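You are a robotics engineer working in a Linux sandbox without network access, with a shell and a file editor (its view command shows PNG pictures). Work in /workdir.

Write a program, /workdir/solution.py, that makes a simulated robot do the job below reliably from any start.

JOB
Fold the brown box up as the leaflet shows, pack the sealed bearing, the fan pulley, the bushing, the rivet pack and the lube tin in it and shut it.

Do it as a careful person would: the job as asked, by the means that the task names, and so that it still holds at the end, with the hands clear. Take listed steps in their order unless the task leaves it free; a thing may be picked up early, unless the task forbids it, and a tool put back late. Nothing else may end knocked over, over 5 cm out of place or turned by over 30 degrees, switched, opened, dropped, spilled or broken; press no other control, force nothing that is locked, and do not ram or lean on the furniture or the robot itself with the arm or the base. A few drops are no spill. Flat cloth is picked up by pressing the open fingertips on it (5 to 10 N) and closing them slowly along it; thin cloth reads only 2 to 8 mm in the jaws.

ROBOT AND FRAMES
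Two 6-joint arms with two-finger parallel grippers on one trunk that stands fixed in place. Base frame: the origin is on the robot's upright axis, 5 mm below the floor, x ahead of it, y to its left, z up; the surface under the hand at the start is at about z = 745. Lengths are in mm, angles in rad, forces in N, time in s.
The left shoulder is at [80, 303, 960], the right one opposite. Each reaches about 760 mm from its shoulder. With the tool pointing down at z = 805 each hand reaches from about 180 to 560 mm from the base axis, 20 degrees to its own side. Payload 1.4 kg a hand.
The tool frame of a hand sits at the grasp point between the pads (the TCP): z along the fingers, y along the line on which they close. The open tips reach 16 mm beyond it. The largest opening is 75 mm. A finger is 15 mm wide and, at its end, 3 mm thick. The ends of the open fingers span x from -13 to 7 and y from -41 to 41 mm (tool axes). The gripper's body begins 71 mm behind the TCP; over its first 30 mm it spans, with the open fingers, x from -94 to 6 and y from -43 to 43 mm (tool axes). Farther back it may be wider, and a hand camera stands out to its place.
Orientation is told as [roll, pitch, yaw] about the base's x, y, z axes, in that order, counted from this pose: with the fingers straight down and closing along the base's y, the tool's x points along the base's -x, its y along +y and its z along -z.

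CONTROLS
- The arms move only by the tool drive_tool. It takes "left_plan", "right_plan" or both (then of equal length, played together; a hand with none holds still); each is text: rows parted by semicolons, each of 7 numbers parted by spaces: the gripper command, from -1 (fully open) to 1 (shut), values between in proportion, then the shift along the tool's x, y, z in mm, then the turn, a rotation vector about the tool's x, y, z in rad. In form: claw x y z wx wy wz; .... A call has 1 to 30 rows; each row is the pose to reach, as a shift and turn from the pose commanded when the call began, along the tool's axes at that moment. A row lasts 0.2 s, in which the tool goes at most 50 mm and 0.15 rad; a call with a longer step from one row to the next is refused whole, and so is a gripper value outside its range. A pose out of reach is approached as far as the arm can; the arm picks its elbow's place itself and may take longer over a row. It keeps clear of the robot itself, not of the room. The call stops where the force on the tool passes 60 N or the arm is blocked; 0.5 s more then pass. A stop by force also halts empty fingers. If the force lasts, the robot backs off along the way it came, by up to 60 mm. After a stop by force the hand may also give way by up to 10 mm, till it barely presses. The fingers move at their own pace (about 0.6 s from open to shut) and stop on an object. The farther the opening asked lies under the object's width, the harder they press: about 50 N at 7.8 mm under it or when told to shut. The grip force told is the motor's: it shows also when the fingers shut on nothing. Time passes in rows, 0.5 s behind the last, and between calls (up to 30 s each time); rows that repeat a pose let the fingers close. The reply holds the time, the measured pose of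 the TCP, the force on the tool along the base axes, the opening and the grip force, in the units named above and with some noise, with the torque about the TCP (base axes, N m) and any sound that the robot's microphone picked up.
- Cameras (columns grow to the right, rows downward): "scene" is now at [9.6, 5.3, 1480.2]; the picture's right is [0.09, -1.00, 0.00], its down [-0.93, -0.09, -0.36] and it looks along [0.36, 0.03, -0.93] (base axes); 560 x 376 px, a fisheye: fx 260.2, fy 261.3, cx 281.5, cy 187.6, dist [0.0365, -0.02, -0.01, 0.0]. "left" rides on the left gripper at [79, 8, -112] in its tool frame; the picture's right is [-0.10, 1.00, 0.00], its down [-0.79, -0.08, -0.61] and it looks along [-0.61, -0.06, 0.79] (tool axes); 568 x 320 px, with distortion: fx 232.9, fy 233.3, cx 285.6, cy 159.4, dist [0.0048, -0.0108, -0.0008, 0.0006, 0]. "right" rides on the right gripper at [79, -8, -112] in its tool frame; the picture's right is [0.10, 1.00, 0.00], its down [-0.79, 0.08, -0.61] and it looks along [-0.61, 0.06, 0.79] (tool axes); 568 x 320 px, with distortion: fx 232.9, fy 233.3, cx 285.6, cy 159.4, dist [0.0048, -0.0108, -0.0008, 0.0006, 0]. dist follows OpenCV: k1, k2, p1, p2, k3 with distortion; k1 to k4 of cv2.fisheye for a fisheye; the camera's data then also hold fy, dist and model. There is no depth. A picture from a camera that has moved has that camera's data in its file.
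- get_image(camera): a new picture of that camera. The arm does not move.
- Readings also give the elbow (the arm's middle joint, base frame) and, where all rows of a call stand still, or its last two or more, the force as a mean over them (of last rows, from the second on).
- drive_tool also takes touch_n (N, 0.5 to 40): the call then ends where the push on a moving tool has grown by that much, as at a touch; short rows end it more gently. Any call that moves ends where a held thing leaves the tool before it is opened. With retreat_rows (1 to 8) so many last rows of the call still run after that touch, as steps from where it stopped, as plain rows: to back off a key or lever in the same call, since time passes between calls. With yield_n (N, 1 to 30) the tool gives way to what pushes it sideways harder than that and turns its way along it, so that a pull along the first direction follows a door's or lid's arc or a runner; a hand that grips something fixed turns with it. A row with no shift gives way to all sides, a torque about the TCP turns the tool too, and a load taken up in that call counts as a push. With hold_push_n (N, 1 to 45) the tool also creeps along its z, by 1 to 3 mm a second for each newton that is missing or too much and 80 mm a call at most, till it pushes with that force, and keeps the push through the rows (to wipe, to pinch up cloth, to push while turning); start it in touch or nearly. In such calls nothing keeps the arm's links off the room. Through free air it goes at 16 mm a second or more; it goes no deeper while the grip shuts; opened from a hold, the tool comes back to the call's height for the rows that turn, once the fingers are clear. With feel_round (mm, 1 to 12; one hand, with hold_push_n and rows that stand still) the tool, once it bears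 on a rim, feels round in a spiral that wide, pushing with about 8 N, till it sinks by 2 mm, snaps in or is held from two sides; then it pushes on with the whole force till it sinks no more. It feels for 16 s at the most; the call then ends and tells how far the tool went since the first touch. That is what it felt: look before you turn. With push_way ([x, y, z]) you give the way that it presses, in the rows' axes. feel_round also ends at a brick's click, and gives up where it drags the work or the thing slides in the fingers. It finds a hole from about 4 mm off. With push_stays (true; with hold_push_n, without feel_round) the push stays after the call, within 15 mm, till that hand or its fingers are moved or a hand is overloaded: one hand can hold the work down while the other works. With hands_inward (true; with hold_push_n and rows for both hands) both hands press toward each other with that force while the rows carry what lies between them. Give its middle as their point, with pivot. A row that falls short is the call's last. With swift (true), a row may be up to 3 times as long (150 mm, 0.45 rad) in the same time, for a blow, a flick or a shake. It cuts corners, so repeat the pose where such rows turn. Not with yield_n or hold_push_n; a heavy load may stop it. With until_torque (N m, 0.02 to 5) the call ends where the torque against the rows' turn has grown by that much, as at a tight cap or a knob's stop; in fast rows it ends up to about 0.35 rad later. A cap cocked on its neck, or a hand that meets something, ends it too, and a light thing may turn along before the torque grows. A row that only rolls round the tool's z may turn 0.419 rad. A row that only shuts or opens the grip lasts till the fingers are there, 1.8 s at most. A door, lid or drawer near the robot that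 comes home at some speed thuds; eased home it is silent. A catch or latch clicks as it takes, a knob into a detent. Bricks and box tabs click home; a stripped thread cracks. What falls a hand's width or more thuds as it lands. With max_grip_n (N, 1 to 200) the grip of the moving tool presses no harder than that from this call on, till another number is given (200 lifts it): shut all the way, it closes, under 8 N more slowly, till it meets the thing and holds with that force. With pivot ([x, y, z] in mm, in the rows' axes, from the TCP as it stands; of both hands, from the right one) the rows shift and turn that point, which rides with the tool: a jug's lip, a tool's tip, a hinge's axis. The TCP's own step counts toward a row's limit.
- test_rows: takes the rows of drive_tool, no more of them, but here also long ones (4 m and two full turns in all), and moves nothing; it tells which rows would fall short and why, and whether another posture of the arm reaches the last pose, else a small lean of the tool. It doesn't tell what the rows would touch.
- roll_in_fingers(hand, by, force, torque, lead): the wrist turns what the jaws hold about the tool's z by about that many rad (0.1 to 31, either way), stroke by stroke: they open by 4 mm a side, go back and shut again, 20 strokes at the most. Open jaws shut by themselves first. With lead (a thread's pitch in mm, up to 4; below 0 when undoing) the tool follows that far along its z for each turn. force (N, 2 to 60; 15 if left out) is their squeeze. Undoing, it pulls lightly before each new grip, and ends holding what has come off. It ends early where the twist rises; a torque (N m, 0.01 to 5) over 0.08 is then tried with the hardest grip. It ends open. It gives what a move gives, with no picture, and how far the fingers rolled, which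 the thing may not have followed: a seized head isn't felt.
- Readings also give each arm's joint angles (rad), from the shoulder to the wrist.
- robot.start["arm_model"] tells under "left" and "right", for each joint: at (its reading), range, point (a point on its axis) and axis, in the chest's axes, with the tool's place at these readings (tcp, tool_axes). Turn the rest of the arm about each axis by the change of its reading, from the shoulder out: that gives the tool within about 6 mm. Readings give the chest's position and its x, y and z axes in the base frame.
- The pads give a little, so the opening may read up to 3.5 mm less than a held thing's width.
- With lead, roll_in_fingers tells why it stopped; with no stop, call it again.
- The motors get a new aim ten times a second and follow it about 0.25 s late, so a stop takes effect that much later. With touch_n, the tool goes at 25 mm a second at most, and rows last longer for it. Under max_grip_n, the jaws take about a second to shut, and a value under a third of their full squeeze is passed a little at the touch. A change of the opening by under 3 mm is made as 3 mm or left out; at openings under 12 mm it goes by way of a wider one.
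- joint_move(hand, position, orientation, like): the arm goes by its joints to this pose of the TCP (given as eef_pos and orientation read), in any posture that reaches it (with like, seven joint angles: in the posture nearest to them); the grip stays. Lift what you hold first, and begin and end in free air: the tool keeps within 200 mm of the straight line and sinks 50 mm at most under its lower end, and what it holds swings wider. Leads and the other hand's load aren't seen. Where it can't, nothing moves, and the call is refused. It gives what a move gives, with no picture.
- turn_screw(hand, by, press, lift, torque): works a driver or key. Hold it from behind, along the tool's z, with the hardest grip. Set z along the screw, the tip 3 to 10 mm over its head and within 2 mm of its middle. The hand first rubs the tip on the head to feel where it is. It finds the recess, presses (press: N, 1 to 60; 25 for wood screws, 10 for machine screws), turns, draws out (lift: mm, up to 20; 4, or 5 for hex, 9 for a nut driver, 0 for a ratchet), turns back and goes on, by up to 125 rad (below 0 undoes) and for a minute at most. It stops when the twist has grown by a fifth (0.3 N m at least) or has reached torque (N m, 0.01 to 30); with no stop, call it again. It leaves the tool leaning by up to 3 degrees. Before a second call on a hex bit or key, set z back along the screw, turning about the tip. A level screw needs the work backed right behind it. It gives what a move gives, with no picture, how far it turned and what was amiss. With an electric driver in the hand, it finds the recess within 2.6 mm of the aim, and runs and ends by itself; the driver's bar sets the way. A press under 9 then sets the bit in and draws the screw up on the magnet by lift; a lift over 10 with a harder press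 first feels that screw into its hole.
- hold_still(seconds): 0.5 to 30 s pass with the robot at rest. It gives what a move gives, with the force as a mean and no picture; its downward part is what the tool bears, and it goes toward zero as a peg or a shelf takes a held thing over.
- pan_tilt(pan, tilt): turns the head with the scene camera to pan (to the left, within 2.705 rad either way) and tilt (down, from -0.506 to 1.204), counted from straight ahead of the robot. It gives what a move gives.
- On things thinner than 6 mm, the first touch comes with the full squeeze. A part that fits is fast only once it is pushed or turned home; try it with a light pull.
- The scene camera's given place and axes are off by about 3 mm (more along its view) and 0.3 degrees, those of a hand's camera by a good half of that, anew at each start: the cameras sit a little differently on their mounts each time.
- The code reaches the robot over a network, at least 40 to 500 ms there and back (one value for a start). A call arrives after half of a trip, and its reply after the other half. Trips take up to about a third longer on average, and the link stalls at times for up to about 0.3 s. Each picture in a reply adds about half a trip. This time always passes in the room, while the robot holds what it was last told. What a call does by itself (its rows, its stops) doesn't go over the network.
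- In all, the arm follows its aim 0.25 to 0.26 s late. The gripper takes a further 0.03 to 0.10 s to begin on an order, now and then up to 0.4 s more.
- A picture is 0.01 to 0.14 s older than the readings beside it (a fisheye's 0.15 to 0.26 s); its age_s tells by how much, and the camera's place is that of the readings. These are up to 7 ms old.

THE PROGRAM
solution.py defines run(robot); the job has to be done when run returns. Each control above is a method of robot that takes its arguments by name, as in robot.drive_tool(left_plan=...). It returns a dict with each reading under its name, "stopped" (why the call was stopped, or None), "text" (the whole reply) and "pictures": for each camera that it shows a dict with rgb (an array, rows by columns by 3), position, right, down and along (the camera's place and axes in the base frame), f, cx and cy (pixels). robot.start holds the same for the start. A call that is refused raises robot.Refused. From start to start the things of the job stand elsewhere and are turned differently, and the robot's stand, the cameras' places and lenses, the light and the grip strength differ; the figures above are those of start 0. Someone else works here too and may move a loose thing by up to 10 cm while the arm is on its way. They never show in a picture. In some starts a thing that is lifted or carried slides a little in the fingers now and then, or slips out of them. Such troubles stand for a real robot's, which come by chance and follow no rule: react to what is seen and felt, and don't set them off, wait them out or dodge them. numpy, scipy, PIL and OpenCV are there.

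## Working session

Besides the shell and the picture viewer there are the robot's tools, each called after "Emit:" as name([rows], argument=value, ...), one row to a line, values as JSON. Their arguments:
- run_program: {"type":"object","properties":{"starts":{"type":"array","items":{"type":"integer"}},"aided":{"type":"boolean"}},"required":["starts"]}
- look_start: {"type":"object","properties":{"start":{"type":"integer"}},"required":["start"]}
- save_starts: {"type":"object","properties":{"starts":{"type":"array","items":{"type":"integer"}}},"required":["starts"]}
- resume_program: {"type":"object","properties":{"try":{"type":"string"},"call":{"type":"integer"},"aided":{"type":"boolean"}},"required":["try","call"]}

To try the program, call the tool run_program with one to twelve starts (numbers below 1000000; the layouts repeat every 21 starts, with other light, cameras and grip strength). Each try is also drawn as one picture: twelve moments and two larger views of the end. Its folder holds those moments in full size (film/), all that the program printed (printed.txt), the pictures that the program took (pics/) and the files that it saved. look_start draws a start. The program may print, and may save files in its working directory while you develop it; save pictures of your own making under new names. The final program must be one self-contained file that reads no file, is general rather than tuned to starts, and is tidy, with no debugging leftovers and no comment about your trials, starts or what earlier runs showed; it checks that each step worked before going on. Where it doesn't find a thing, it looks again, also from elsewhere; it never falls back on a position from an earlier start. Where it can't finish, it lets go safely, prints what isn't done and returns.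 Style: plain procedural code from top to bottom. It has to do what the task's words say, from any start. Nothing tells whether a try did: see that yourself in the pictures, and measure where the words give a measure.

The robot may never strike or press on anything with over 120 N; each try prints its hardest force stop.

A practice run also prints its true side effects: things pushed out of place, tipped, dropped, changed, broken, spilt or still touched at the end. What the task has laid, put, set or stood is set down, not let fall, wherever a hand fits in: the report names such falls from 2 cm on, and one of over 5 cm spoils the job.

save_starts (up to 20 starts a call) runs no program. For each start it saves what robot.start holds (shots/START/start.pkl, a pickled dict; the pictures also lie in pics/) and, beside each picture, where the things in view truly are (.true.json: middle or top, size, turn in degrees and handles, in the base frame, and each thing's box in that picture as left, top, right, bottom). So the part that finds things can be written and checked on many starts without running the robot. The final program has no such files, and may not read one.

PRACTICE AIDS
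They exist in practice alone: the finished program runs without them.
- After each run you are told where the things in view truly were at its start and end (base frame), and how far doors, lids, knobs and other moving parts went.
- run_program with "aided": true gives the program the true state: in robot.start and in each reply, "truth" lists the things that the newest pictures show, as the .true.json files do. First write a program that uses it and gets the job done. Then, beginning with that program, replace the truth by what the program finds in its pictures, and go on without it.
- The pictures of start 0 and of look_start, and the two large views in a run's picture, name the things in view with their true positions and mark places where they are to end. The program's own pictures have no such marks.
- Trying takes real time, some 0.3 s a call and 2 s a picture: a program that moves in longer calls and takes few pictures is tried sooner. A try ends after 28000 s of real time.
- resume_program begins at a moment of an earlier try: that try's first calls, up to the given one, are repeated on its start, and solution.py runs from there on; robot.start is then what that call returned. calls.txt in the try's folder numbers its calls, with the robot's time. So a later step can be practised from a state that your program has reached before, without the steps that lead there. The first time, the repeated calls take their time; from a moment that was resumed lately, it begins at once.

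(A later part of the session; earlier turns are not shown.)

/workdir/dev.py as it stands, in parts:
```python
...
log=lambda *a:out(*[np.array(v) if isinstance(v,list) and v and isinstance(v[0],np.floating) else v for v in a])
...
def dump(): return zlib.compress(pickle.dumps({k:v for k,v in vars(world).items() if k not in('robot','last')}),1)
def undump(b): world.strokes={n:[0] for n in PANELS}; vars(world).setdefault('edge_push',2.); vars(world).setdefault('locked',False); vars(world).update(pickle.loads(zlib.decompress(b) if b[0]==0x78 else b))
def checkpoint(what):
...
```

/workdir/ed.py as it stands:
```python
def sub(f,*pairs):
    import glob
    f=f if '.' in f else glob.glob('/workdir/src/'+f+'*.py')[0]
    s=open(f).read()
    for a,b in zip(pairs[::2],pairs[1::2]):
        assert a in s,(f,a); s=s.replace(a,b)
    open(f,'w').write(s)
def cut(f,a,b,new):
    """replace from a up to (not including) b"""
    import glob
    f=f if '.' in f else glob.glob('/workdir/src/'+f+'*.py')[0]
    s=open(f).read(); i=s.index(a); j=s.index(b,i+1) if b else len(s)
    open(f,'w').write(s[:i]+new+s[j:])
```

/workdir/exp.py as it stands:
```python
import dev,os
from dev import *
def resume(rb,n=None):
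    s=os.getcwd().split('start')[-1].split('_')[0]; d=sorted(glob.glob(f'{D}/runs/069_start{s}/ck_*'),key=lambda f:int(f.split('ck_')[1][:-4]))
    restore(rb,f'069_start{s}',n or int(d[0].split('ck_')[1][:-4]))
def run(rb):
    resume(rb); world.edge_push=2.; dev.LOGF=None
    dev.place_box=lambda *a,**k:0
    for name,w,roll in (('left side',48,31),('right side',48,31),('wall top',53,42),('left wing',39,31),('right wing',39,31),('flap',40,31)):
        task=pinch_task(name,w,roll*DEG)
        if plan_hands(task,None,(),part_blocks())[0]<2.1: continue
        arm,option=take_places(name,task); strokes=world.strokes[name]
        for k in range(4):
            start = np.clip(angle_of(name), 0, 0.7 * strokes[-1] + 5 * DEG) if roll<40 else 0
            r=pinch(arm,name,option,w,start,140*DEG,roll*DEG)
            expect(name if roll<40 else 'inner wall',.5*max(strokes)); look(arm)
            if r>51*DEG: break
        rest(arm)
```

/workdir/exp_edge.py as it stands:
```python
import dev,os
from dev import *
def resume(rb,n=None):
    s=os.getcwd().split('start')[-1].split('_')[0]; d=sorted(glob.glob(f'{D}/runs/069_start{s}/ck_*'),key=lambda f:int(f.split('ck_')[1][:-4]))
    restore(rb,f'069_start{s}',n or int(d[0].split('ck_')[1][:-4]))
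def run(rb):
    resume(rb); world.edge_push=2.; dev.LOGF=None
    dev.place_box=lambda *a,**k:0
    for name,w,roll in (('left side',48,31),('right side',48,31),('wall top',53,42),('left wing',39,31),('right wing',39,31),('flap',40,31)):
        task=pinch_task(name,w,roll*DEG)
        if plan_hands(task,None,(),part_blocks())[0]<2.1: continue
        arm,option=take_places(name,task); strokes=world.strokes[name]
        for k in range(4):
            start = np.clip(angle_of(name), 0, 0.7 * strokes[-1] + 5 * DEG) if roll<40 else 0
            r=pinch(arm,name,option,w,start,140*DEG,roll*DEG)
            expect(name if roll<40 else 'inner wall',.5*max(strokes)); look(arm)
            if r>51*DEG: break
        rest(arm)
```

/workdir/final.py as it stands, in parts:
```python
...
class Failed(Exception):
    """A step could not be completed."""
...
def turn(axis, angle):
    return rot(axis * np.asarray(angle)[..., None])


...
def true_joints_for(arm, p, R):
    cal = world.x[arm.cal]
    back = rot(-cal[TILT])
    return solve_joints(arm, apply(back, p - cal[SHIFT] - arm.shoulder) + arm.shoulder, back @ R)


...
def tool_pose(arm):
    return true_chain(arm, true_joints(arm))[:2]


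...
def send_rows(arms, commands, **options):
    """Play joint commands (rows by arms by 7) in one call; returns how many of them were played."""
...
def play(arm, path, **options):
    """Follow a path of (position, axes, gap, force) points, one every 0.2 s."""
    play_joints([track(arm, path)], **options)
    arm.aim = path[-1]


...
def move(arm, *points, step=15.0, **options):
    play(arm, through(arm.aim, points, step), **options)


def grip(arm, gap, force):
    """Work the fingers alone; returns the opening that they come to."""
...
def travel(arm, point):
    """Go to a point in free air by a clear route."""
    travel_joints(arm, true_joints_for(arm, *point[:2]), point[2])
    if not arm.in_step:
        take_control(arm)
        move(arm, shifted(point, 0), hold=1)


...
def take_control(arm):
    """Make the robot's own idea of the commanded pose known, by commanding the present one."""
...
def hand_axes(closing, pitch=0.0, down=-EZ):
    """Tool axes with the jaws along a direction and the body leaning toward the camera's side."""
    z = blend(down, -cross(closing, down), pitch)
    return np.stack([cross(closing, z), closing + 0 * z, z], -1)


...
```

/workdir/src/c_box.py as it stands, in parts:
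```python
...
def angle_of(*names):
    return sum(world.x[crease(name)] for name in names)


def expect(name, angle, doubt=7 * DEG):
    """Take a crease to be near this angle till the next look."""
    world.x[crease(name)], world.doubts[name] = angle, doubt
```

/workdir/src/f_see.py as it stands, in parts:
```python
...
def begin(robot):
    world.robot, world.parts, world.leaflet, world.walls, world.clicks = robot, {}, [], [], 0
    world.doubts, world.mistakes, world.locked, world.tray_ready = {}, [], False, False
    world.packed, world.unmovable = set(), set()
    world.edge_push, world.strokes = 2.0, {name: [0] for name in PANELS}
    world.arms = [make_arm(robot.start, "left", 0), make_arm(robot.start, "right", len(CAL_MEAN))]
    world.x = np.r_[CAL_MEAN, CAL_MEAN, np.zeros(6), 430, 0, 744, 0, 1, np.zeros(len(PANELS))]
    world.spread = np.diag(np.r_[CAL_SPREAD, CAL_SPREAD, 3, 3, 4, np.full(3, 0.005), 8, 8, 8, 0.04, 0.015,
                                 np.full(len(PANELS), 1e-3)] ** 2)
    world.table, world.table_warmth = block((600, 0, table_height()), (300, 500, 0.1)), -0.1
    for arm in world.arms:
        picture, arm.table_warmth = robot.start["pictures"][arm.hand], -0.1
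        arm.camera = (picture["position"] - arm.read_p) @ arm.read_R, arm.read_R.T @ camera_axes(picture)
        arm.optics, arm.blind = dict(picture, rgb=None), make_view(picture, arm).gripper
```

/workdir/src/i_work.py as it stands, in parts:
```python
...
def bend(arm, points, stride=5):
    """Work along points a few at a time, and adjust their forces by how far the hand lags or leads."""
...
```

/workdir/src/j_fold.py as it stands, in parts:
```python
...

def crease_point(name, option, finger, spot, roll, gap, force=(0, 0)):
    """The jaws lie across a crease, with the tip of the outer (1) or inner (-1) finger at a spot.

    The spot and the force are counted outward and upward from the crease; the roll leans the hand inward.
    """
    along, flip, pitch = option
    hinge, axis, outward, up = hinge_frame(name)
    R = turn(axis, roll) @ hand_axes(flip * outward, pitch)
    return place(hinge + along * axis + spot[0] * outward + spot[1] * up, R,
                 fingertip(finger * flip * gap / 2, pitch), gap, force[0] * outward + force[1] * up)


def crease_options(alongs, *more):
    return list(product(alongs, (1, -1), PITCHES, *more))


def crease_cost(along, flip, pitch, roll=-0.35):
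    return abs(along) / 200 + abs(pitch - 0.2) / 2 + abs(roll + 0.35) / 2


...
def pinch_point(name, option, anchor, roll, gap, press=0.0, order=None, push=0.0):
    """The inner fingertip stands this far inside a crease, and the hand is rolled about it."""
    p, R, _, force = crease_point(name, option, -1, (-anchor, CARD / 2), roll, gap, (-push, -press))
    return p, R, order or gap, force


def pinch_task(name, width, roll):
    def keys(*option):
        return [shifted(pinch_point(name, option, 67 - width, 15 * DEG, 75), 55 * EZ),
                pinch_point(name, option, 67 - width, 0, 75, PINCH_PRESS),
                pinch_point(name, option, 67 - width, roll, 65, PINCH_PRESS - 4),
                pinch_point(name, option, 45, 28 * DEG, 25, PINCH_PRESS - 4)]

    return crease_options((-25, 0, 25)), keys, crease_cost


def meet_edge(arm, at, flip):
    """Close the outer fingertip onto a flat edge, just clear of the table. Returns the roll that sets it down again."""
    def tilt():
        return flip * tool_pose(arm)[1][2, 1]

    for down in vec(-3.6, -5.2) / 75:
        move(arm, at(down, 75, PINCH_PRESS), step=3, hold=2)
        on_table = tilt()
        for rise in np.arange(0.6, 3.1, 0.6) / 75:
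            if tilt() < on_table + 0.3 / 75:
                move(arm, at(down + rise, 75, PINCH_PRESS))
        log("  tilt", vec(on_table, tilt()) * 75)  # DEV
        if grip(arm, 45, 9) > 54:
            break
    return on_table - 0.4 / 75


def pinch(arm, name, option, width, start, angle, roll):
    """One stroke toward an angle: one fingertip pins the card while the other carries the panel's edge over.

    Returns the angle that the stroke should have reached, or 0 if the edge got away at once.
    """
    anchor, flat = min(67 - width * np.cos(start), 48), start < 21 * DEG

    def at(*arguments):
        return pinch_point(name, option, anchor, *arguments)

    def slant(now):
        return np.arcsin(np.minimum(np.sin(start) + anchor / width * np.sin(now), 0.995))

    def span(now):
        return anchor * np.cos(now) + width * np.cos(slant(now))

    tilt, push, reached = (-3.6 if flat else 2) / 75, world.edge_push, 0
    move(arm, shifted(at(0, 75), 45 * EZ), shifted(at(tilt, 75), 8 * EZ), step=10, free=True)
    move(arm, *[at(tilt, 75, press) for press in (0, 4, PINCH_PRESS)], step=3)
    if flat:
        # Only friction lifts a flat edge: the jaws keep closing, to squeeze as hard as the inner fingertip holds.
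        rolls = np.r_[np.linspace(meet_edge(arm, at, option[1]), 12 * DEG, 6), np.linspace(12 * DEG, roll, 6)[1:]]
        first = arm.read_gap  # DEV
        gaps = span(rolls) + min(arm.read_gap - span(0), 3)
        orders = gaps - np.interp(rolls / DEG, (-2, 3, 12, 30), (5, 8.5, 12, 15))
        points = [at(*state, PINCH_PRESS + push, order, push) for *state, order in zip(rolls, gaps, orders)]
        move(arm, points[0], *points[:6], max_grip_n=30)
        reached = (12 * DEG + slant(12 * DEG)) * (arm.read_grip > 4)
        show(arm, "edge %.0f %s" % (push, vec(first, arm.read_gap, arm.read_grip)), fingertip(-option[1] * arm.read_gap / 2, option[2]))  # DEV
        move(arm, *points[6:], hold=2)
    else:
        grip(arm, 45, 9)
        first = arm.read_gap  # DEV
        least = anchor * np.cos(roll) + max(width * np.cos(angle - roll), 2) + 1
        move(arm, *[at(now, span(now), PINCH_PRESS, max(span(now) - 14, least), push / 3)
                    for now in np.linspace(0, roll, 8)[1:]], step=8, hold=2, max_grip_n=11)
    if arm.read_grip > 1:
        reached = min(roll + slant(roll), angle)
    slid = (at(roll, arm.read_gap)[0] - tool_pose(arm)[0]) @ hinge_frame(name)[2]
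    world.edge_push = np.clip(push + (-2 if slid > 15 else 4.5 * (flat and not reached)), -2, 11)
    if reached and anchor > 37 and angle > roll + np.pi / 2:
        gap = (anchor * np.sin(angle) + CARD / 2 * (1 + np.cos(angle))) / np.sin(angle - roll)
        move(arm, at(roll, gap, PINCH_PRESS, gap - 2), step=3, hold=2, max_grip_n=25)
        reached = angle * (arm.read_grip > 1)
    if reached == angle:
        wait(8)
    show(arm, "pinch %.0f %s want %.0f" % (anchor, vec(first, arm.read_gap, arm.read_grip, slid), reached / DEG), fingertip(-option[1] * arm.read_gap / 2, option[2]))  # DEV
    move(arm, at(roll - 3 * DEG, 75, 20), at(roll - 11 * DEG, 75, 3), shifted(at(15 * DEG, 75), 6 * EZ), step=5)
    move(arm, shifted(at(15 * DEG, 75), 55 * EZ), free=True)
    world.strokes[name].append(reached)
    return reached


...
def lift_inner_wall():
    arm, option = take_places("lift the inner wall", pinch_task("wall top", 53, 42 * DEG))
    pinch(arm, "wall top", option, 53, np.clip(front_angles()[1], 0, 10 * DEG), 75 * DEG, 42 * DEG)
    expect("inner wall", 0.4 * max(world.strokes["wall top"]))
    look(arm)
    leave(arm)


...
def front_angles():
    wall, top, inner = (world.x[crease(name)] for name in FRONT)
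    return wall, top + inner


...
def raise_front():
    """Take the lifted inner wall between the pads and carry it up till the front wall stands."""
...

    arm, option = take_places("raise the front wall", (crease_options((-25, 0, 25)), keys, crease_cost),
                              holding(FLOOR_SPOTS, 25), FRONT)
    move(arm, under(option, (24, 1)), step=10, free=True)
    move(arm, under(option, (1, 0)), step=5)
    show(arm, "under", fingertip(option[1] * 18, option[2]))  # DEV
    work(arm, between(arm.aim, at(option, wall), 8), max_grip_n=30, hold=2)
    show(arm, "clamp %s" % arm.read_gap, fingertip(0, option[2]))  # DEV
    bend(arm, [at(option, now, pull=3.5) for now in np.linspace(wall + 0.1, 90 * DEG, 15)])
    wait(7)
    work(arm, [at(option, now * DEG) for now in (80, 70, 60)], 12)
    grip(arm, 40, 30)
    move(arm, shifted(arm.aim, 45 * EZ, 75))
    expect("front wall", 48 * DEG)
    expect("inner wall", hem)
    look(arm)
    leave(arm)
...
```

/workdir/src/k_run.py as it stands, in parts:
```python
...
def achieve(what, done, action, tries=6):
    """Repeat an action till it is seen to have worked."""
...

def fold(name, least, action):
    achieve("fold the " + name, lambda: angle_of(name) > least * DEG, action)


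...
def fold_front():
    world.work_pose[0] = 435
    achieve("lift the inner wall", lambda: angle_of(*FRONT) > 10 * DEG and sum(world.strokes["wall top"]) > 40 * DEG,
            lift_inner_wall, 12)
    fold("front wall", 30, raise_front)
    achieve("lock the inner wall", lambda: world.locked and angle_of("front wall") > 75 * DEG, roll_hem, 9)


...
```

```bash
cd /workdir && cat > /tmp/e1.py <<'EOF'
from ed import *
sub('j_fold','''        log("  tilt", vec(on_table, tilt()) * 75)  # DEV
        if grip(arm, 45, 9) > 54:
            break
    return on_table - 0.4 / 75
''','''        eased = tilt()  # DEV
        gap = grip(arm, 45, 9)
        if gap > 54:
            break
    play(arm, [at(roll, gap, PINCH_PRESS, gap + 0.5) for roll in np.linspace(tilt(), on_table - 2.6 / 75, 3)], hold=1)
    log("  tilt", vec(on_table, eased, tilt()) * 75, arm.read_gap, arm.read_grip)  # DEV
    return tilt(), gap
''','''Returns the roll that sets it down again."""''','''Set it down there; returns the roll and the gap."""''',
'''        rolls = np.r_[np.linspace(meet_edge(arm, at, option[1]), 12 * DEG, 6), np.linspace(12 * DEG, roll, 6)[1:]]
        first = arm.read_gap  # DEV
        gaps = span(rolls) + min(arm.read_gap - span(0), 3)
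        orders = gaps - np.interp(rolls / DEG, (-2, 3, 12, 30), (5, 8.5, 12, 15))
        points = [at(*state, PINCH_PRESS + push, order, push) for *state, order in zip(rolls, gaps, orders)]
        move(arm, points[0], *points[:6], max_grip_n=30)
''','''        tilt, first = meet_edge(arm, at, option[1])
        rolls = np.r_[np.linspace(tilt, 12 * DEG, 6), np.linspace(12 * DEG, roll, 6)[1:]]
        gaps = span(rolls) + min(first - span(0), 3)
        orders = gaps - np.interp(rolls / DEG, (-2.5, 3, 12, 30), (3, 6.5, 10, 14))
        points = [at(*state, PINCH_PRESS + push, order, push) for *state, order in zip(rolls, gaps, orders)]
        move(arm, points[0], *points[:6], max_grip_n=30)
''')
EOF
PYTHONPATH=. python /tmp/e1.py
```

```text
(no output)
```

Emit:
resume_program(try="069_start44", call=49, aided=true)

```text
start 44: the program ran to its end; ended at 475 s after 183 calls; force stops 0; side effects: none; picture: runs/074_start44/film.png
truly, at the start (base frame, mm): brown box middle [445.0, 58.0, 748.0], turned 33.0 degrees; sealed bearing middle [600.0, -205.0, 755.0], turned -58.0 degrees; brown box inside top [444.0, 59.0, 749.0], turned 33.0 degrees; fan pulley middle [757.0, -239.0, 757.0], turned -114.0 degrees; bushing middle [387.0, -320.0, 755.0], turned 138.0 degrees; rivet pack middle [629.0, 542.0, 757.0], turned -161.0 degrees; lube tin middle [702.0, 433.0, 757.0], turned 161.0 degrees; brown box lid flap middle [264.0, 336.0, 748.0], turned to 0.0 degrees (shut 90.0, open 0.0); brown box right lid wing middle [417.0, 313.0, 748.0], turned to 0.0 degrees (shut 90.0, open 0.0); brown box lid middle [322.0, 248.0, 748.0], turned to -0.0 degrees (shut 90.0, open 0.0); brown box left lid wing middle [223.0, 187.0, 748.0], turned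 to 0.0 degrees (shut 90.0, open 0.0); brown box left front ear middle [404.0, -109.0, 748.0], turned to -0.0 degrees (shut 90.0, open 0.0); brown box right back ear middle [488.0, 223.0, 748.0], turned to 0.0 degrees (shut 90.0, open 0.0); brown box back wall middle [382.0, 155.0, 748.0], turned to -0.0 degrees (shut 90.0, open 0.0)
truly, at the end (base frame, mm): brown box middle [430.0, 49.0, 748.0], turned 34.0 degrees; sealed bearing middle [600.0, -205.0, 755.0], turned -58.0 degrees; brown box inside top [429.0, 50.0, 749.0], turned 34.0 degrees; fan pulley middle [757.0, -239.0, 757.0], turned -114.0 degrees; bushing middle [387.0, -320.0, 755.0], turned 138.0 degrees; rivet pack middle [629.0, 542.0, 757.0], turned -161.0 degrees; lube tin middle [702.0, 433.0, 757.0], turned 161.0 degrees; brown box lid flap middle [242.0, 323.0, 748.0], turned to 0.1 degrees (shut 90.0, open 0.0); brown box lid middle [302.0, 235.0, 748.0], turned to 0.1 degrees (shut 90.0, open 0.0); brown box left lid wing middle [205.0, 172.0, 748.0], turned to 0.0 degrees (shut 90.0, open 0.0); brown box right lid wing middle [395.0, 303.0, 753.0], turned to 17.2 degrees (shut 90.0, open 0.0); brown box left back ear middle [264.0, 74.0, 758.0], turned to -0.0 degrees (shut 90.0, open 0.0); brown box back wall middle [365.0, 144.0, 748.0], turned to -0.1 degrees (shut 90.0, open 0.0); brown box left front ear middle [395.0, -118.0, 758.0], turned to 0.0 degrees (shut 90.0, open 0.0); brown box right back ear middle [469.0, 215.0, 748.0], turned to 0.0 degrees (shut 90.0, open 0.0); brown box left side middle [329.0, -21.0, 758.0], turned to 25.1 degrees (shut 90.0, open 0.0)
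truly, parts that move: brown box lid flap turns from 90 (shut) to 0 (open) degrees: 0 at the start, 0 to 0.1 on the way, 0.1 at the end; brown box right lid wing turns from 90 (shut) to 0 (open) degrees: 0 at the start, 0 to 42.6 on the way, 17.2 at the end; brown box lid turns from 90 (shut) to 0 (open) degrees: -0 at the start, -0 to 0.1 on the way, 0.1 at the end; brown box left lid wing turns from 90 (shut) to 0 (open) degrees: 0 at the start, 0 to 0 on the way, 0 at the end; brown box left front ear turns from 90 (shut) to 0 (open) degrees: -0 at the start, -0 to -0 on the way, 0 at the end; brown box right back ear turns from 90 (shut) to 0 (open) degrees: 0 at the start, 0 to 0 on the way, 0 at the end; brown box back wall turns from 90 (shut) to 0 (open) degrees: -0 at the start, -0.1 to -0 on the way, -0.1 at the end; brown box left back ear turns from 90 (shut) to 0 (open) degrees: 0 at the start, 0 to 0 on the way, -0 at the end
plan left side l [0.0,-1.0,0.2] [] 0.99
L52 0.91 @454,56,33 err9,-2,1,0
tilt [-2.7 -1.6 -2.9] 64.0 8.6
 edge 2 [64.2 56.2 13.7] tip -92,3,-4 F -5,2,32 Ls=18 box=(445,58,748,33,0)
 pinch 19 [64.2 47.5 0. -12.6] want 17 tip -96,1,-1 F -4,2,31 Ls=2
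tilt [-2.6 -1.8 -3.1] 61.2 10.8
 edge 2 [61.2 52.6 11.4] tip -95,3,-4 F -4,1,33 Ls=18
 pinch 19 [61.2 44.9 8.4 -19.3] want 44 tip -103,0,-1 F -6,0,30 Ls=36
L78 0.90 Ls5(13)
tilt [-2.6 -1.4 -3.1] 61.8 5.6
 edge 2 [62.7 53.5 9.9] tip -93,2,-4 F -4,1,32 Ls=30
 pinch 19 [62.7 45.4 5.8 -18. ] want 48 tip -101,0,-1 F -6,0,31 Ls=49
L91 0.88 Ls13(21)
tilt [-2.6 -1.6 -3.1] 60.4 7.1
 edge 2 [61.3 51.6 9. ] tip -94,2,-4 F -4,2,31 Ls=38
 pinch 20 [61.3 42.4 11.1 -21.6] want 57 tip -104,1,-1 F -6,-1,31 Ls=56
L104 0.89 Ls17(25)
plan right side l [-25.0,1.0,0.3] [] 0.52
tilt [-3. -2.5 -3.6] 67.2 0.0
 edge 2 [66.6 55.5 0. ] tip 88,30,-4 F 4,-2,29 Ls=25
 pinch 19 [66.6 47.2 0. -7.2] want 0 tip 90,28,1 F 2,-2,23 
L122 0.86 Rs3(0)
tilt [-2.8 -1.7 -3.4] 67.6 0.0
 edge 6 [67.3 55.9 0. ] tip 87,31,-3 F 6,-1,28 
 pinch 19 [67.3 47.4 0. -6.3] want 0 tip 89,30,1 F 5,-1,23 
tilt [-2.8 -2.4 -3.5] 67.6 0.1
 edge 11 [66.3 53.7 0.2] tip 91,30,-2 F 8,0,27 
 pinch 19 [66.3 49.2 0. -8.9] want 0 tip 92,29,1 F 8,-1,22 
tilt [-2.8 -1.8 -3.5] 68.0 0.1
 edge 11 [67.3 55. 0.1] tip 88,29,-2 F 9,0,26 
 pinch 19 [67.3 50.5 0. -6.6] want 0 tip 89,29,1 F 7,-2,22 
plan wall top r [0.0,-1.0,0.3] [] 0.91
tilt [-2.5 -0.6 -0.2] 55.0 0.5
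 edge 11 [54.3 45.4 0.1] tip -3,-124,-5 F 2,-7,28 
 pinch 14 [54.3 37. 0. -0.3] want 0 tip -1,-125,1 F 0,-6,18 
tilt [-2.4 -1.1 -2.9] 62.8 9.2
 edge 11 [63. 54.9 12.4] tip 0,-132,-2 F 1,-8,27 I=9 T=9
 pinch 14 [63. 46. 10.7 -14.2] want 52 tip 1,-140,2 F 0,-8,18 I=38
L200 0.87 I22(14)
plan right wing l [0.0,1.0,0.2] [] 0.99
tilt [-2.5 -2.1 -3.4] 63.8 0.1
 edge 11 [64.8 57.4 14.3] tip 74,240,-2 F 11,-1,33 Rw=24
 pinch 28 [64.8 45. 0.1 -5.5] want 21 tip 74,238,1 F 10,0,19 Rw=10 box=(442,58,748,34,0)
L217 0.81 Rw12 @447,57,33 err5,-1,1,-1
tilt [-2.3 -1.4 -3.3] 62.4 8.7
 edge 11 [62.8 52.6 12.2] tip 77,239,-2 F 11,1,30 Rw=33
 pinch 29 [62.8 38.9 3.4 -8.3] want 67 tip 76,237,1 F 11,-1,19 Rw=43 box=(430,49,748,34,0)
L231 0.85 Rw30(17) @436,49,33
```

```bash
cd /workdir && cat > /tmp/e1.py <<'EOF'
from ed import *
sub('j_fold','''        if gap > 54:
            break
    play(arm, [at(roll, gap, PINCH_PRESS, gap + 0.5) for roll in np.linspace(tilt(), on_table - 2.6 / 75, 3)], hold=1)
''','''        if gap > 57:
            break
    play(arm, [at(on_table - depth / 75, gap, PINCH_PRESS, gap - 3) for depth in (0, 1.3, 2.6, 2.6)])
''','''    return tilt(), gap
''','''    return tilt(), arm.read_gap
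''')
cut('j_fold','        rolls = np.r_[np.linspace(tilt, 12','    else:\n        grip(arm, 45, 9)','''        rolls = np.r_[tilt, tilt, np.linspace(tilt, roll, 9)]
        gaps = span(rolls) + min(first - span(0), 3)
        orders = gaps - np.interp(rolls / DEG, (-2.5, 3, 12, 30), (6.2, 8, 11, 15))
        play(arm, [at(now, gap, PINCH_PRESS + push, order, push) for now, gap, order in zip(rolls, gaps, orders)],
             hold=2, max_grip_n=17)
''')
sub('j_fold','''    if arm.read_grip > 1:
        reached = min(roll + slant(roll), angle)
''','''    reached = min(roll + slant(roll), angle) * (arm.read_grip > 1)
''','tilt, push, reached = (-3.6 if flat else 2) / 75, world.edge_push, 0','tilt, push = (-3.6 if flat else 2) / 75, world.edge_push',
'''    world.edge_push = np.clip(push + (-2 if slid > 15 else 4.5 * (flat and not reached)), -2, 11)
''','''    if slid > 15:
        world.most_push = max(push - 2, -2)
    world.edge_push = min(push + 3 * (flat and (slid < -12 or not reached)), world.most_push)
''','"pinch %.0f %s want %.0f" % (anchor,','"pinch %.0f %s%d %s want %.0f" % (anchor, "pe"[int(flat)], push,')
sub('f_see','world.edge_push, world.strokes = 2.0, ','world.edge_push, world.most_push, world.strokes = 3.0, 11.0, ')
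sub('dev.py',"vars(world).setdefault('edge_push',2.)","vars(world).setdefault('edge_push',3.); vars(world).setdefault('most_push',11.)")
sub('exp_edge.py','edge_push=2.','edge_push=3.')
EOF
PYTHONPATH=. python /tmp/e1.py; cp exp_edge.py exp.py
```

```text
(no output)
```

Emit:
resume_program(try="069_start44", call=49, aided=true)

```text
start 44: the program ran to its end; ended at 610 s after 259 calls; force stops 0; side effects: none; picture: runs/075_start44/film.png
truly, at the start (base frame, mm): brown box middle [445.0, 58.0, 748.0], turned 33.0 degrees; sealed bearing middle [600.0, -205.0, 755.0], turned -58.0 degrees; brown box inside top [444.0, 59.0, 749.0], turned 33.0 degrees; fan pulley middle [757.0, -239.0, 757.0], turned -114.0 degrees; bushing middle [387.0, -320.0, 755.0], turned 138.0 degrees; rivet pack middle [629.0, 542.0, 757.0], turned -161.0 degrees; lube tin middle [702.0, 433.0, 757.0], turned 161.0 degrees; brown box lid flap middle [264.0, 336.0, 748.0], turned to 0.0 degrees (shut 90.0, open 0.0); brown box right lid wing middle [417.0, 313.0, 748.0], turned to 0.0 degrees (shut 90.0, open 0.0); brown box lid middle [322.0, 248.0, 748.0], turned to -0.0 degrees (shut 90.0, open 0.0); brown box left lid wing middle [223.0, 187.0, 748.0], turned to 0.0 degrees (shut 90.0, open 0.0); brown box left front ear middle [404.0, -109.0, 748.0], turned to -0.0 degrees (shut 90.0, open 0.0); brown box right back ear middle [488.0, 223.0, 748.0], turned to 0.0 degrees (shut 90.0, open 0.0); brown box back wall middle [382.0, 155.0, 748.0], turned to -0.0 degrees (shut 90.0, open 0.0)
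truly, at the end (base frame, mm): brown box middle [434.0, 65.0, 748.0], turned 34.0 degrees; sealed bearing middle [600.0, -205.0, 755.0], turned -58.0 degrees; brown box inside top [433.0, 66.0, 749.0], turned 34.0 degrees; fan pulley middle [757.0, -239.0, 757.0], turned -114.0 degrees; bushing middle [387.0, -320.0, 755.0], turned 138.0 degrees; rivet pack middle [629.0, 542.0, 757.0], turned -161.0 degrees; lube tin middle [702.0, 433.0, 757.0], turned 161.0 degrees; brown box lid flap middle [250.0, 342.0, 748.0], turned to 0.1 degrees (shut 90.0, open 0.0); brown box lid middle [308.0, 253.0, 748.0], turned to 0.0 degrees (shut 90.0, open 0.0); brown box left lid wing middle [210.0, 192.0, 748.0], turned to -0.0 degrees (shut 90.0, open 0.0); brown box right lid wing middle [403.0, 320.0, 750.0], turned to 6.1 degrees (shut 90.0, open 0.0); brown box left back ear middle [268.0, 93.0, 759.0], turned to -0.0 degrees (shut 90.0, open 0.0); brown box back wall middle [370.0, 161.0, 748.0], turned to -0.1 degrees (shut 90.0, open 0.0); brown box left front ear middle [396.0, -101.0, 759.0], turned to 0.0 degrees (shut 90.0, open 0.0); brown box right back ear middle [474.0, 230.0, 748.0], turned to 0.0 degrees (shut 90.0, open 0.0); brown box left side middle [331.0, -3.0, 759.0], turned to 27.3 degrees (shut 90.0, open 0.0)
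truly, parts that move: brown box lid flap turns from 90 (shut) to 0 (open) degrees: 0 at the start, 0 to 0.1 on the way, 0.1 at the end; brown box right lid wing turns from 90 (shut) to 0 (open) degrees: 0 at the start, -0.1 to 6.1 on the way, 6.1 at the end; brown box lid turns from 90 (shut) to 0 (open) degrees: -0 at the start, -0 to 0.1 on the way, 0 at the end; brown box left lid wing turns from 90 (shut) to 0 (open) degrees: 0 at the start, 0 to 0 on the way, -0 at the end; brown box left front ear turns from 90 (shut) to 0 (open) degrees: -0 at the start, -0 to -0 on the way, 0 at the end; brown box right back ear turns from 90 (shut) to 0 (open) degrees: 0 at the start, 0 to 0 on the way, 0 at the end; brown box back wall turns from 90 (shut) to 0 (open) degrees: -0 at the start, -0.1 to -0 on the way, -0.1 at the end; brown box left back ear turns from 90 (shut) to 0 (open) degrees: 0 at the start, 0 to 0 on the way, -0 at the end
plan left side l [0.0,-1.0,0.2] [] 0.99
L52 0.91 @454,56,33 err9,-2,1,0
tilt [-2.7 -1.5 -2.9] 64.3 11.7
 pinch 19 e3 [64.3 43.6 0. -3.8] want 0 tip -86,2,-1 F -4,2,33 box=(445,58,748,33,0)
tilt [-2.7 -1.2 -2.9] 62.8 12.0
 pinch 19 e6 [62.8 46.6 7. -17.5] want 43 tip -101,0,3 F -7,-2,29 Ls=39
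L76 0.89 Ls11(18)
tilt [-2.6 -0.7 -3. ] 61.9 8.0
 pinch 20 e9 [61.9 48.8 8.3 -11.1] want 55 tip -94,-1,2 F -9,1,27 Ls=59
L88 0.88 Ls18(27)
plan right side l [-25.0,1.0,0.3] [] 0.53
tilt [-3. -1.5 -3.5] 66.1 1.3
 pinch 19 e9 [66.1 47.4 0. -3.8] want 0 tip 86,29,1 F 5,0,22 Ls=27
tilt [-3.1 -2.4 -3.5] 64.8 0.6
 pinch 19 e11 [64.8 44.7 0. -3.9] want 0 tip 86,29,1 F 7,-1,22 
L122 0.83 Rs3(0)
tilt [-2.9 -1.1 -3.6] 66.1 0.1
 pinch 19 e11 [66.1 45.9 0. -3.5] want 0 tip 86,28,1 F 6,-1,22 
tilt [-2.8 -2.3 -3.6] 65.5 0.2
 pinch 19 e11 [65.5 45.8 0. -4. ] want 0 tip 86,30,1 F 6,-1,23 
plan wall top r [0.0,-1.0,0.3] [] 0.92
tilt [-2.5 -1. -2.7] 66.6 8.0
CUT stopped in row 14 (right hand): the held thing left the tool; the commanded pose is now the measured one
 pinch 14 e11 [66.6 45.9 0.1 -8. ] want 0 tip -3,-133,3 F -1,0,3 I=12 T=2
L170 0.87 I14
tilt [-2.2 1.3 -2.4] 63.6 9.9
CUT stopped in row 13 (right hand): the held thing left the tool; the commanded pose is now the measured one
 pinch 14 e11 [63.6 43.4 0.1 -8.8] want 0 tip -4,-134,4 F 0,0,1 I=22 box=(438,66,748,33,0)
L186 0.87 I22 @446,65,32
tilt [-2.4 -2.3 -2.9] 63.0 6.9
 pinch 14 e11 [63. 43. 0.1 0.1] want 0 tip -2,-124,1 F 0,-7,18 I=74 T=15
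L201 0.85 I34
tilt [-2.4 -2.5 -3.3] 52.9 1.3
 pinch 14 e11 [52.9 32.5 0.1 -0.8] want 0 tip -1,-126,1 F -1,-6,17 I=94 T=13
L223 0.81 I33(48) @442,71,33 err5,3,1,0
plan right wing l [0.0,1.0,0.0] [] 0.9
L228 0.83 @444,66,32 err7,-2,1,-1
tilt [-1.1 -0.6 0.7] 51.9 11.6
 pinch 28 e11 [51.9 29.2 0. -7.7] want 0 tip 75,225,3 F 9,-1,19 
tilt [-1.3 0.5 0.1] 52.4 0.3
 pinch 28 e11 [52.4 30.9 0.1 -7. ] want 0 tip 75,229,3 F 9,-1,19 box=(435,66,748,33,0)
L272 0.86 Rw3(0)
tilt [-1.4 -1. -0.1] 54.8 11.9
 pinch 28 e11 [54.8 32.5 0.1 -8.6] want 0 tip 76,231,2 F 9,0,16 
tilt [-2.1 -1.5 -1.4] 55.5 9.9
 pinch 28 e11 [55.5 31.6 0.1 -7.6] want 0 tip 75,233,2 F 8,1,18 Rw=6
L307 0.84 Rw1(6)
```

```bash
cd /workdir && for s in 44 46 47 48 51 52 55; do echo == $s; sed -n "/^## [0-9]* fold the front wall/,/^## [0-9]* lock/p" runs/069_start$s/log.txt | grep -v "^plan\|^choose\|^slide" | cut -c1-140 | head -14; done
```

```text
== 44
## 397 fold the front wall t971
L402 0.73 @408,-131,-2 err4,-15,1,0
 under tip 25,-174,3 F 2,-2,-2 
 clamp 2.4 tip 25,-160,28 F -2,2,3 I=13 T=28
0.7 F=22 I=10 | 0.6 F=43 T=26 | 0.8 F=64 I=8 Lfe=81 Ls=76 T=24
POOR 0.68
L414 0.71 Rfe92(83) Rbe59(91) F48(35) Rw4 @407,-143,-2 err4,-27,1,0
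L420 0.86 F28(35) @411,-119,-1 err8,-3,1,1
## 420 fold the front wall t1032
 under tip 25,-155,42 F 4,-2,-1 F=35 I=3 Lfe=78 T=13
 clamp 2.4 tip 25,-146,52 F 0,3,0 F=33 I=8 T=18
0.7 F=55 I=3 T=14 | 0.8 F=67 Lfe=82 | 0.9 F=83 I=0 Lfe=87 Rfe=88 T=12
L437 0.81 F48 @408,-128,-1 err5,-11,1,1
L443 0.87 F41(46) @410,-119,-1 err7,-2,1,1
== 46
## 458 fold the front wall t1055
L463 0.72 @473,111,187 err2,16,2,0
 under tip 23,-181,-1 F -1,-2,2 box=(471,95,745,-173,0)
 clamp 0.0 tip 30,-162,17 F 0,0,-3 I=3
0.2 Lfe=84 | 0.2 | 0.2
POOR 0.58
L475 0.64 Lfe120 Lbe41(90) F45(0) I28(3) @471,131,187 err-1,34,2,0
L481 0.88 F-7(0) @478,104,186 err6,7,2,-1
## 481 fold the front wall t1112
L491 0.86 @436,42,193
L496 0.87 Lbe41(80) @433,47,193 err2,10,2,0
 under tip -26,-185,1 F 0,-1,2 Lbe=80 Ls=80 box=(431,37,745,-167,0)
 clamp 2.7 tip -25,-169,22 F 3,-5,6 I=21 T=16
0.7 F=21 | 0.7 F=51 I=14 T=12 | 0.8 F=76 I=11 Lfe=86 Rfe=86 T=9
== 47
## 322 fold the front wall t822
 under tip -1,-184,1 F 3,-1,-2 B=0
 clamp 2.2 tip 0,-160,26 F 0,-2,0 F=2 I=13 T=30
0.7 B=4 F=13 T=32 box=(418,-79,749,-1,4) | 1.0 F=33 I=10 | 1.0 B=1 F=79 I=0 Lfe=86 Rfe=86 T=14 box=(418,-79,744,-1,1)
L339 0.91 F48(44)
L345 0.87 F42
## 345 lock the inner wall t881
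== 48
## 466 fold the front wall t930
 under tip 4,-191,2 F 2,-2,-1 B=0 I=7 Lid=0 T=3 box=(405,-122,733,-8,0)
 clamp 2.2 tip 10,-167,27 F 2,-4,1 I=26 T=17 box=(408,-120,733,-7,0)
0.8 B=2 F=18 I=24 | 0.9 B=0 F=49 I=17 T=12 | 1.0 F=78 I=10 Lfe=86 Rfe=85 T=7
L483 0.90 F48(44) T0(6) I12
## 489 lock the inner wall t977
== 51
## 368 fold the front wall t853
L373 0.88 err2,1,0,0
 under tip 2,-176,4 F 2,-1,-2 I=25 T=1
 clamp 2.2 tip 0,-161,23 F 1,1,-2 F=4 I=38 T=5
0.9 B=5 F=9 I=41 T=7 box=(457,-122,757,-3,5) | 1.3 B=7 F=19 I=46 T=10 box=(457,-121,760,-3,7) | 1.2 B=1 F=84 I=12 Lfe=88 Rfe=88 T=-2 box=(45
L385 0.89 F48
L391 0.89 @462,-122,-2
## 391 lock the inner wall t909
== 52
## 322 fold the front wall t823
 under tip 27,-178,0 F 3,-3,0 Rfe=83 Rs=83
 clamp 2.4 tip 26,-160,21 F -3,2,2 F=4 I=36 T=6
0.9 F=34 I=24 T=4 | 0.9 F=59 I=17 T=1 | 1.0 F=86 I=10 Lfe=89 Rfe=89 T=-2
L339 0.90 F47 I22(18)
## 345 lock the inner wall t893
== 55
## 353 fold the front wall t796
L358 0.86 @403,-124,-2 err-1,-1,0,0
 under tip 28,-184,2 F 2,-2,-1 I=8 T=4 box=(404,-123,747,-2,0)
 clamp 2.6 tip 29,-163,28 F -1,1,0 F=3 I=24 T=17
0.7 F=26 I=19 | 0.8 F=50 I=16 T=13 | 0.9 F=76 I=10 Lfe=85 Rfe=86 T=9
L370 0.83 F48(42)
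L376 0.92 F41 @406,-118,-1 err0,5,0,1
## 376 lock the inner wall t850
```

```bash
cd /workdir && cat > /tmp/e1.py <<'EOF'
from ed import *
cut('j_fold','def meet_edge','def pinch(arm','''def meet_edge(arm, at, flip):
    """Close the outer fingertip onto a flat edge, just clear of the table, and set it down there."""
    def tilt():
        return flip * tool_pose(arm)[1][2, 1]

    def tilt_to(goal):
        way = np.sign(goal - tilt())
        step = true_joints_for(arm, *at(0.01 * way, 75)[:2]) - true_joints_for(arm, *at(0, 75)[:2])
        steps.append("%.1f/" % (75 * tilt()))  # DEV
        for _ in range(12):
            if way * (goal - tilt()) > 0:
                send_rows([arm], np.array([[np.r_[arm.command + step, arm.gap]]]))
                steps.append("." )  # DEV

    steps = []  # DEV
    tilt_to(min(tilt(), -2.2 / 75))
    on_table = tilt()
    tilt_to(on_table + 0.25 / 75)
    grip(arm, grip(arm, 45, 9) - 3, 17)
    tilt_to(on_table + 0.1 / 75)
    log("  tilt", "".join(steps) + "%.1f" % (75 * tilt()), arm.read_grip)  # DEV
    return tilt()


''')
cut('j_fold','        tilt, first = meet_edge','    else:\n        grip(arm, 45, 9)','''        rolls = np.linspace(meet_edge(arm, at, option[1]) + DEG, roll, 10)
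        first = arm.read_gap  # DEV
        gaps = span(rolls) + np.clip(arm.read_gap - span(0), -8, 3)
        orders = gaps - np.interp(rolls / DEG, (-1, 3, 12, 30), (6.2, 8, 11, 14))
        play(arm, [at(now, gap, PINCH_PRESS + push, order, push) for now, gap, order in zip(rolls, gaps, orders)],
             hold=2, max_grip_n=17)
''')
sub('j_fold','''    world.strokes[name].append(reached)
''','''    if not arm.in_step:
        take_control(arm)
    world.strokes[name].append(reached)
''','''    pinch(arm, "wall top", option, 53, np.clip(front_angles()[1], 0, 10 * DEG), 75 * DEG, 42 * DEG)
    expect("inner wall", 0.4 * max(world.strokes["wall top"]))
''','''    start = max(front_angles()[1], 0)
    expect("wall top", 0, 2 * DEG)
    expect("inner wall", max(start, 0.4 * pinch(arm, "wall top", option, 53, start, 75 * DEG, 42 * DEG)))
''','''    bend(arm, [at(option, now, pull=3.5)''','''    if arm.read_gap < 1:
        for name in FRONT[1:]:
            expect(name, 0, 2 * DEG)
        raise Failed("the fingers missed the inner wall")
    bend(arm, [at(option, now, pull=3.5)''')
cut('k_run','    achieve("lift the inner wall"','    achieve("lock the inner','''    fold("front wall", 30, lambda: raise_front() if angle_of(*FRONT) > 10 * DEG else lift_inner_wall(), 16)
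''')
sub('k_run','def fold(name, least, action):','def fold(name, least, action, tries=6):','least * DEG, action)','least * DEG, action, tries)')
sub('exp_edge.py',"if r>51*DEG: break","if r>51*DEG or roll>40 and front_angles()[1]>.2: break")
EOF
PYTHONPATH=. python /tmp/e1.py; cp exp_edge.py exp.py
```

```text
(no output)
```

Emit:
resume_program(try="069_start44", call=49, aided=true)

```text
start 44: the program ran to its end; ended at 551 s after 241 calls; force stops 0; side effects: none; picture: runs/076_start44/film.png
truly, at the start (base frame, mm): brown box middle [445.0, 58.0, 748.0], turned 33.0 degrees; sealed bearing middle [600.0, -205.0, 755.0], turned -58.0 degrees; brown box inside top [444.0, 59.0, 749.0], turned 33.0 degrees; fan pulley middle [757.0, -239.0, 757.0], turned -114.0 degrees; bushing middle [387.0, -320.0, 755.0], turned 138.0 degrees; rivet pack middle [629.0, 542.0, 757.0], turned -161.0 degrees; lube tin middle [702.0, 433.0, 757.0], turned 161.0 degrees; brown box lid flap middle [264.0, 336.0, 748.0], turned to 0.0 degrees (shut 90.0, open 0.0); brown box right lid wing middle [417.0, 313.0, 748.0], turned to 0.0 degrees (shut 90.0, open 0.0); brown box lid middle [322.0, 248.0, 748.0], turned to -0.0 degrees (shut 90.0, open 0.0); brown box left lid wing middle [223.0, 187.0, 748.0], turned to 0.0 degrees (shut 90.0, open 0.0); brown box left front ear middle [404.0, -109.0, 748.0], turned to -0.0 degrees (shut 90.0, open 0.0); brown box right back ear middle [488.0, 223.0, 748.0], turned to 0.0 degrees (shut 90.0, open 0.0); brown box back wall middle [382.0, 155.0, 748.0], turned to -0.0 degrees (shut 90.0, open 0.0)
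truly, at the end (base frame, mm): brown box middle [444.0, 59.0, 748.0], turned 33.0 degrees; sealed bearing middle [600.0, -205.0, 755.0], turned -58.0 degrees; brown box inside top [443.0, 61.0, 749.0], turned 33.0 degrees; fan pulley middle [757.0, -239.0, 757.0], turned -114.0 degrees; bushing middle [387.0, -320.0, 755.0], turned 138.0 degrees; rivet pack middle [629.0, 542.0, 757.0], turned -161.0 degrees; lube tin middle [702.0, 433.0, 757.0], turned 161.0 degrees; brown box lid flap middle [265.0, 338.0, 755.0], turned to 22.7 degrees (shut 90.0, open 0.0); brown box left lid wing middle [222.0, 190.0, 748.0], turned to 0.0 degrees (shut 90.0, open 0.0); brown box lid middle [321.0, 250.0, 748.0], turned to -0.0 degrees (shut 90.0, open 0.0); brown box right lid wing middle [417.0, 315.0, 748.0], turned to 0.7 degrees (shut 90.0, open 0.0); brown box left back ear middle [278.0, 90.0, 759.0], turned to 0.0 degrees (shut 90.0, open 0.0); brown box back wall middle [381.0, 157.0, 748.0], turned to 0.0 degrees (shut 90.0, open 0.0); brown box left front ear middle [404.0, -106.0, 759.0], turned to 0.0 degrees (shut 90.0, open 0.0); brown box right back ear middle [487.0, 224.0, 748.0], turned to 0.0 degrees (shut 90.0, open 0.0); brown box left side middle [340.0, -7.0, 759.0], turned to 27.2 degrees (shut 90.0, open 0.0)
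truly, parts that move: brown box lid flap turns from 90 (shut) to 0 (open) degrees: 0 at the start, 0 to 45 on the way, 22.7 at the end; brown box right lid wing turns from 90 (shut) to 0 (open) degrees: 0 at the start, 0 to 2.4 on the way, 0.7 at the end; brown box lid turns from 90 (shut) to 0 (open) degrees: -0 at the start, -0 to 0.1 on the way, -0 at the end; brown box left lid wing turns from 90 (shut) to 0 (open) degrees: 0 at the start, 0 to 0 on the way, 0 at the end; brown box left front ear turns from 90 (shut) to 0 (open) degrees: -0 at the start, -0 to -0 on the way, 0 at the end; brown box right back ear turns from 90 (shut) to 0 (open) degrees: 0 at the start, 0 to 0 on the way, 0 at the end; brown box back wall turns from 90 (shut) to 0 (open) degrees: -0 at the start, -0.1 to -0 on the way, 0 at the end; brown box left back ear turns from 90 (shut) to 0 (open) degrees: 0 at the start, 0 to 0 on the way, 0 at the end
plan left side l [0.0,-1.0,0.2] [] 0.99
L52 0.91 @454,55,33 err9,-3,1,0
tilt -2.7/-2.7/.....-0.5/.........-2.8 15.1
 pinch 19 e3 [64. 51.9 7. -11.5] want 43 tip -95,0,-1 F -6,-2,31 Ls=42 box=(445,58,748,33,0)
L75 0.90 Ls9(17)
tilt -2.7/-2.7/....-1.5/.......-3.0 16.4
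 pinch 20 e3 [62.5 48.8 7.7 -11.8] want 53 tip -95,1,-1 F -5,-1,31 Ls=59
L95 0.88 Ls19(27)
plan right side l [-25.0,1.0,0.3] [] 0.54
tilt -3.0/-3.0/...-3.0/.-2.6 12.0
 pinch 19 e3 [65.5 46.6 0.1 -1.4] want 0 tip 83,29,1 F 2,-1,25 Ls=27
L112 0.85 Rs3(0)
tilt -3.1/-3.1/...-3.0/..-3.2 12.4
 pinch 19 e6 [68.4 48. 0.1 1.4] want 0 tip 80,29,1 F 3,-1,24 
tilt -3.1/-3.1/...-3.2/.-2.8 14.1
 pinch 19 e9 [68.8 48.8 0.1 2. ] want 0 tip 80,29,1 F 4,-1,24 
tilt -3.0/-3.0/..-3.3/...-2.5 12.7
 pinch 19 e11 [65.5 48.3 0. -1. ] want 0 tip 83,29,1 F 5,-1,23 
plan wall top r [0.0,-1.0,0.3] [] 0.92
tilt -2.6/-2.6/......-0.1/.........-2.8 9.5
 pinch 14 e11 [63.8 44.9 0.1 -3.9] want 0 tip -1,-129,1 F -2,-6,18 I=3
L181 0.89 I5
tilt -2.6/-2.6/.....-1.3/.......-2.7 11.8
 pinch 14 e11 [64. 46.5 2.9 -9.7] want 52 tip 0,-135,2 F 0,-7,17 I=41 T=10 box=(443,62,748,33,0)
L202 0.88 I26(17) @448,62,32
plan right wing l [0.0,1.0,0.2] [] 0.99
tilt -2.7/-2.7/...-2.5/..-2.8 16.4
 pinch 28 e11 [62.8 42.1 0.1 -3.3] want 0 tip 71,237,1 F 8,-1,18 box=(440,67,748,33,0)
tilt -2.3/-2.3/...-2.9/...-1.6 11.6
 pinch 28 e11 [60.6 39. 0.1 -5.3] want 0 tip 73,237,1 F 7,-1,19 
tilt -1.7/..-2.3/.-2.9/.....-1.7 1.0
 pinch 28 e11 [67.3 47.7 0.1 -4.8] want 0 tip 73,236,1 F 8,-2,19 
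tilt -2.3/-2.3/...-2.9/...-2.0 11.8
 pinch 28 e11 [61.6 40.9 0. -4.5] want 0 tip 72,238,1 F 7,-1,20 
plan flap l [25.0,1.0,0.0] [] 0.36
L271 0.88 err6,-1,1,0
tilt -2.7/-2.7/....-2.3/.....-3.2 11.7
 pinch 27 e11 [63.4 45.6 5.2 -10.8] want 51 tip 33,297,2 F 0,9,13 Fl=45 box=(442,62,748,33,0)
L289 0.86 Fl25
```

```bash
cd /workdir && grep -n -A4 "^def fingertip" src/*.py; cat > /tmp/e1.py <<'EOF'
from ed import *
sub('j_fold','spot, roll, gap, force=(0, 0)):','spot, roll, gap, force=(0, 0), skew=0.0):',
'R = turn(axis, roll) @ hand_axes(flip * outward, pitch)','R = turn(axis, roll) @ turn(EZ, flip * skew) @ hand_axes(flip * outward, pitch)',
'''    """The inner fingertip stands this far inside a crease, and the hand is rolled about it."""
    p, R, _, force = crease_point(name, option, -1, (-anchor, CARD / 2), roll, gap, (-push, -press))
''','''    """The inner fingertip stands this far inside a crease, and the hand is rolled about it.

    The jaws are a little askew, so that the outer finger meets the card's edge with its lowest corner.
    """
    p, R, _, force = crease_point(name, option, -1, (-anchor, CARD / 2), roll, gap, (-push, -press), 5 * DEG)
''','''    tilt_to(on_table + 0.1 / 75)''','''    tilt_to(min(tilt(), on_table + 0.1 / 75))''',
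'''    return crease_options((-25, 0, 25)), keys, crease_cost


def meet''','''    return crease_options((-25, 0, 25)), keys, lambda *option: crease_cost(*option) + 0.4 * (option[2] < 0.1)


def meet''')
EOF
PYTHONPATH=. python /tmp/e1.py; cp exp_edge.py exp.py
```

```text
src/h_carry.py:10:def fingertip(y=0.0, pitch=1.0):
src/h_carry.py-11-    """The lowest point of a finger whose pad is at this y, in the tool frame."""
src/h_carry.py-12-    return vec(1 + 6 * np.clip(pitch / 0.1, -1, 1), y, 16)
src/h_carry.py-13-
src/h_carry.py-14-
```

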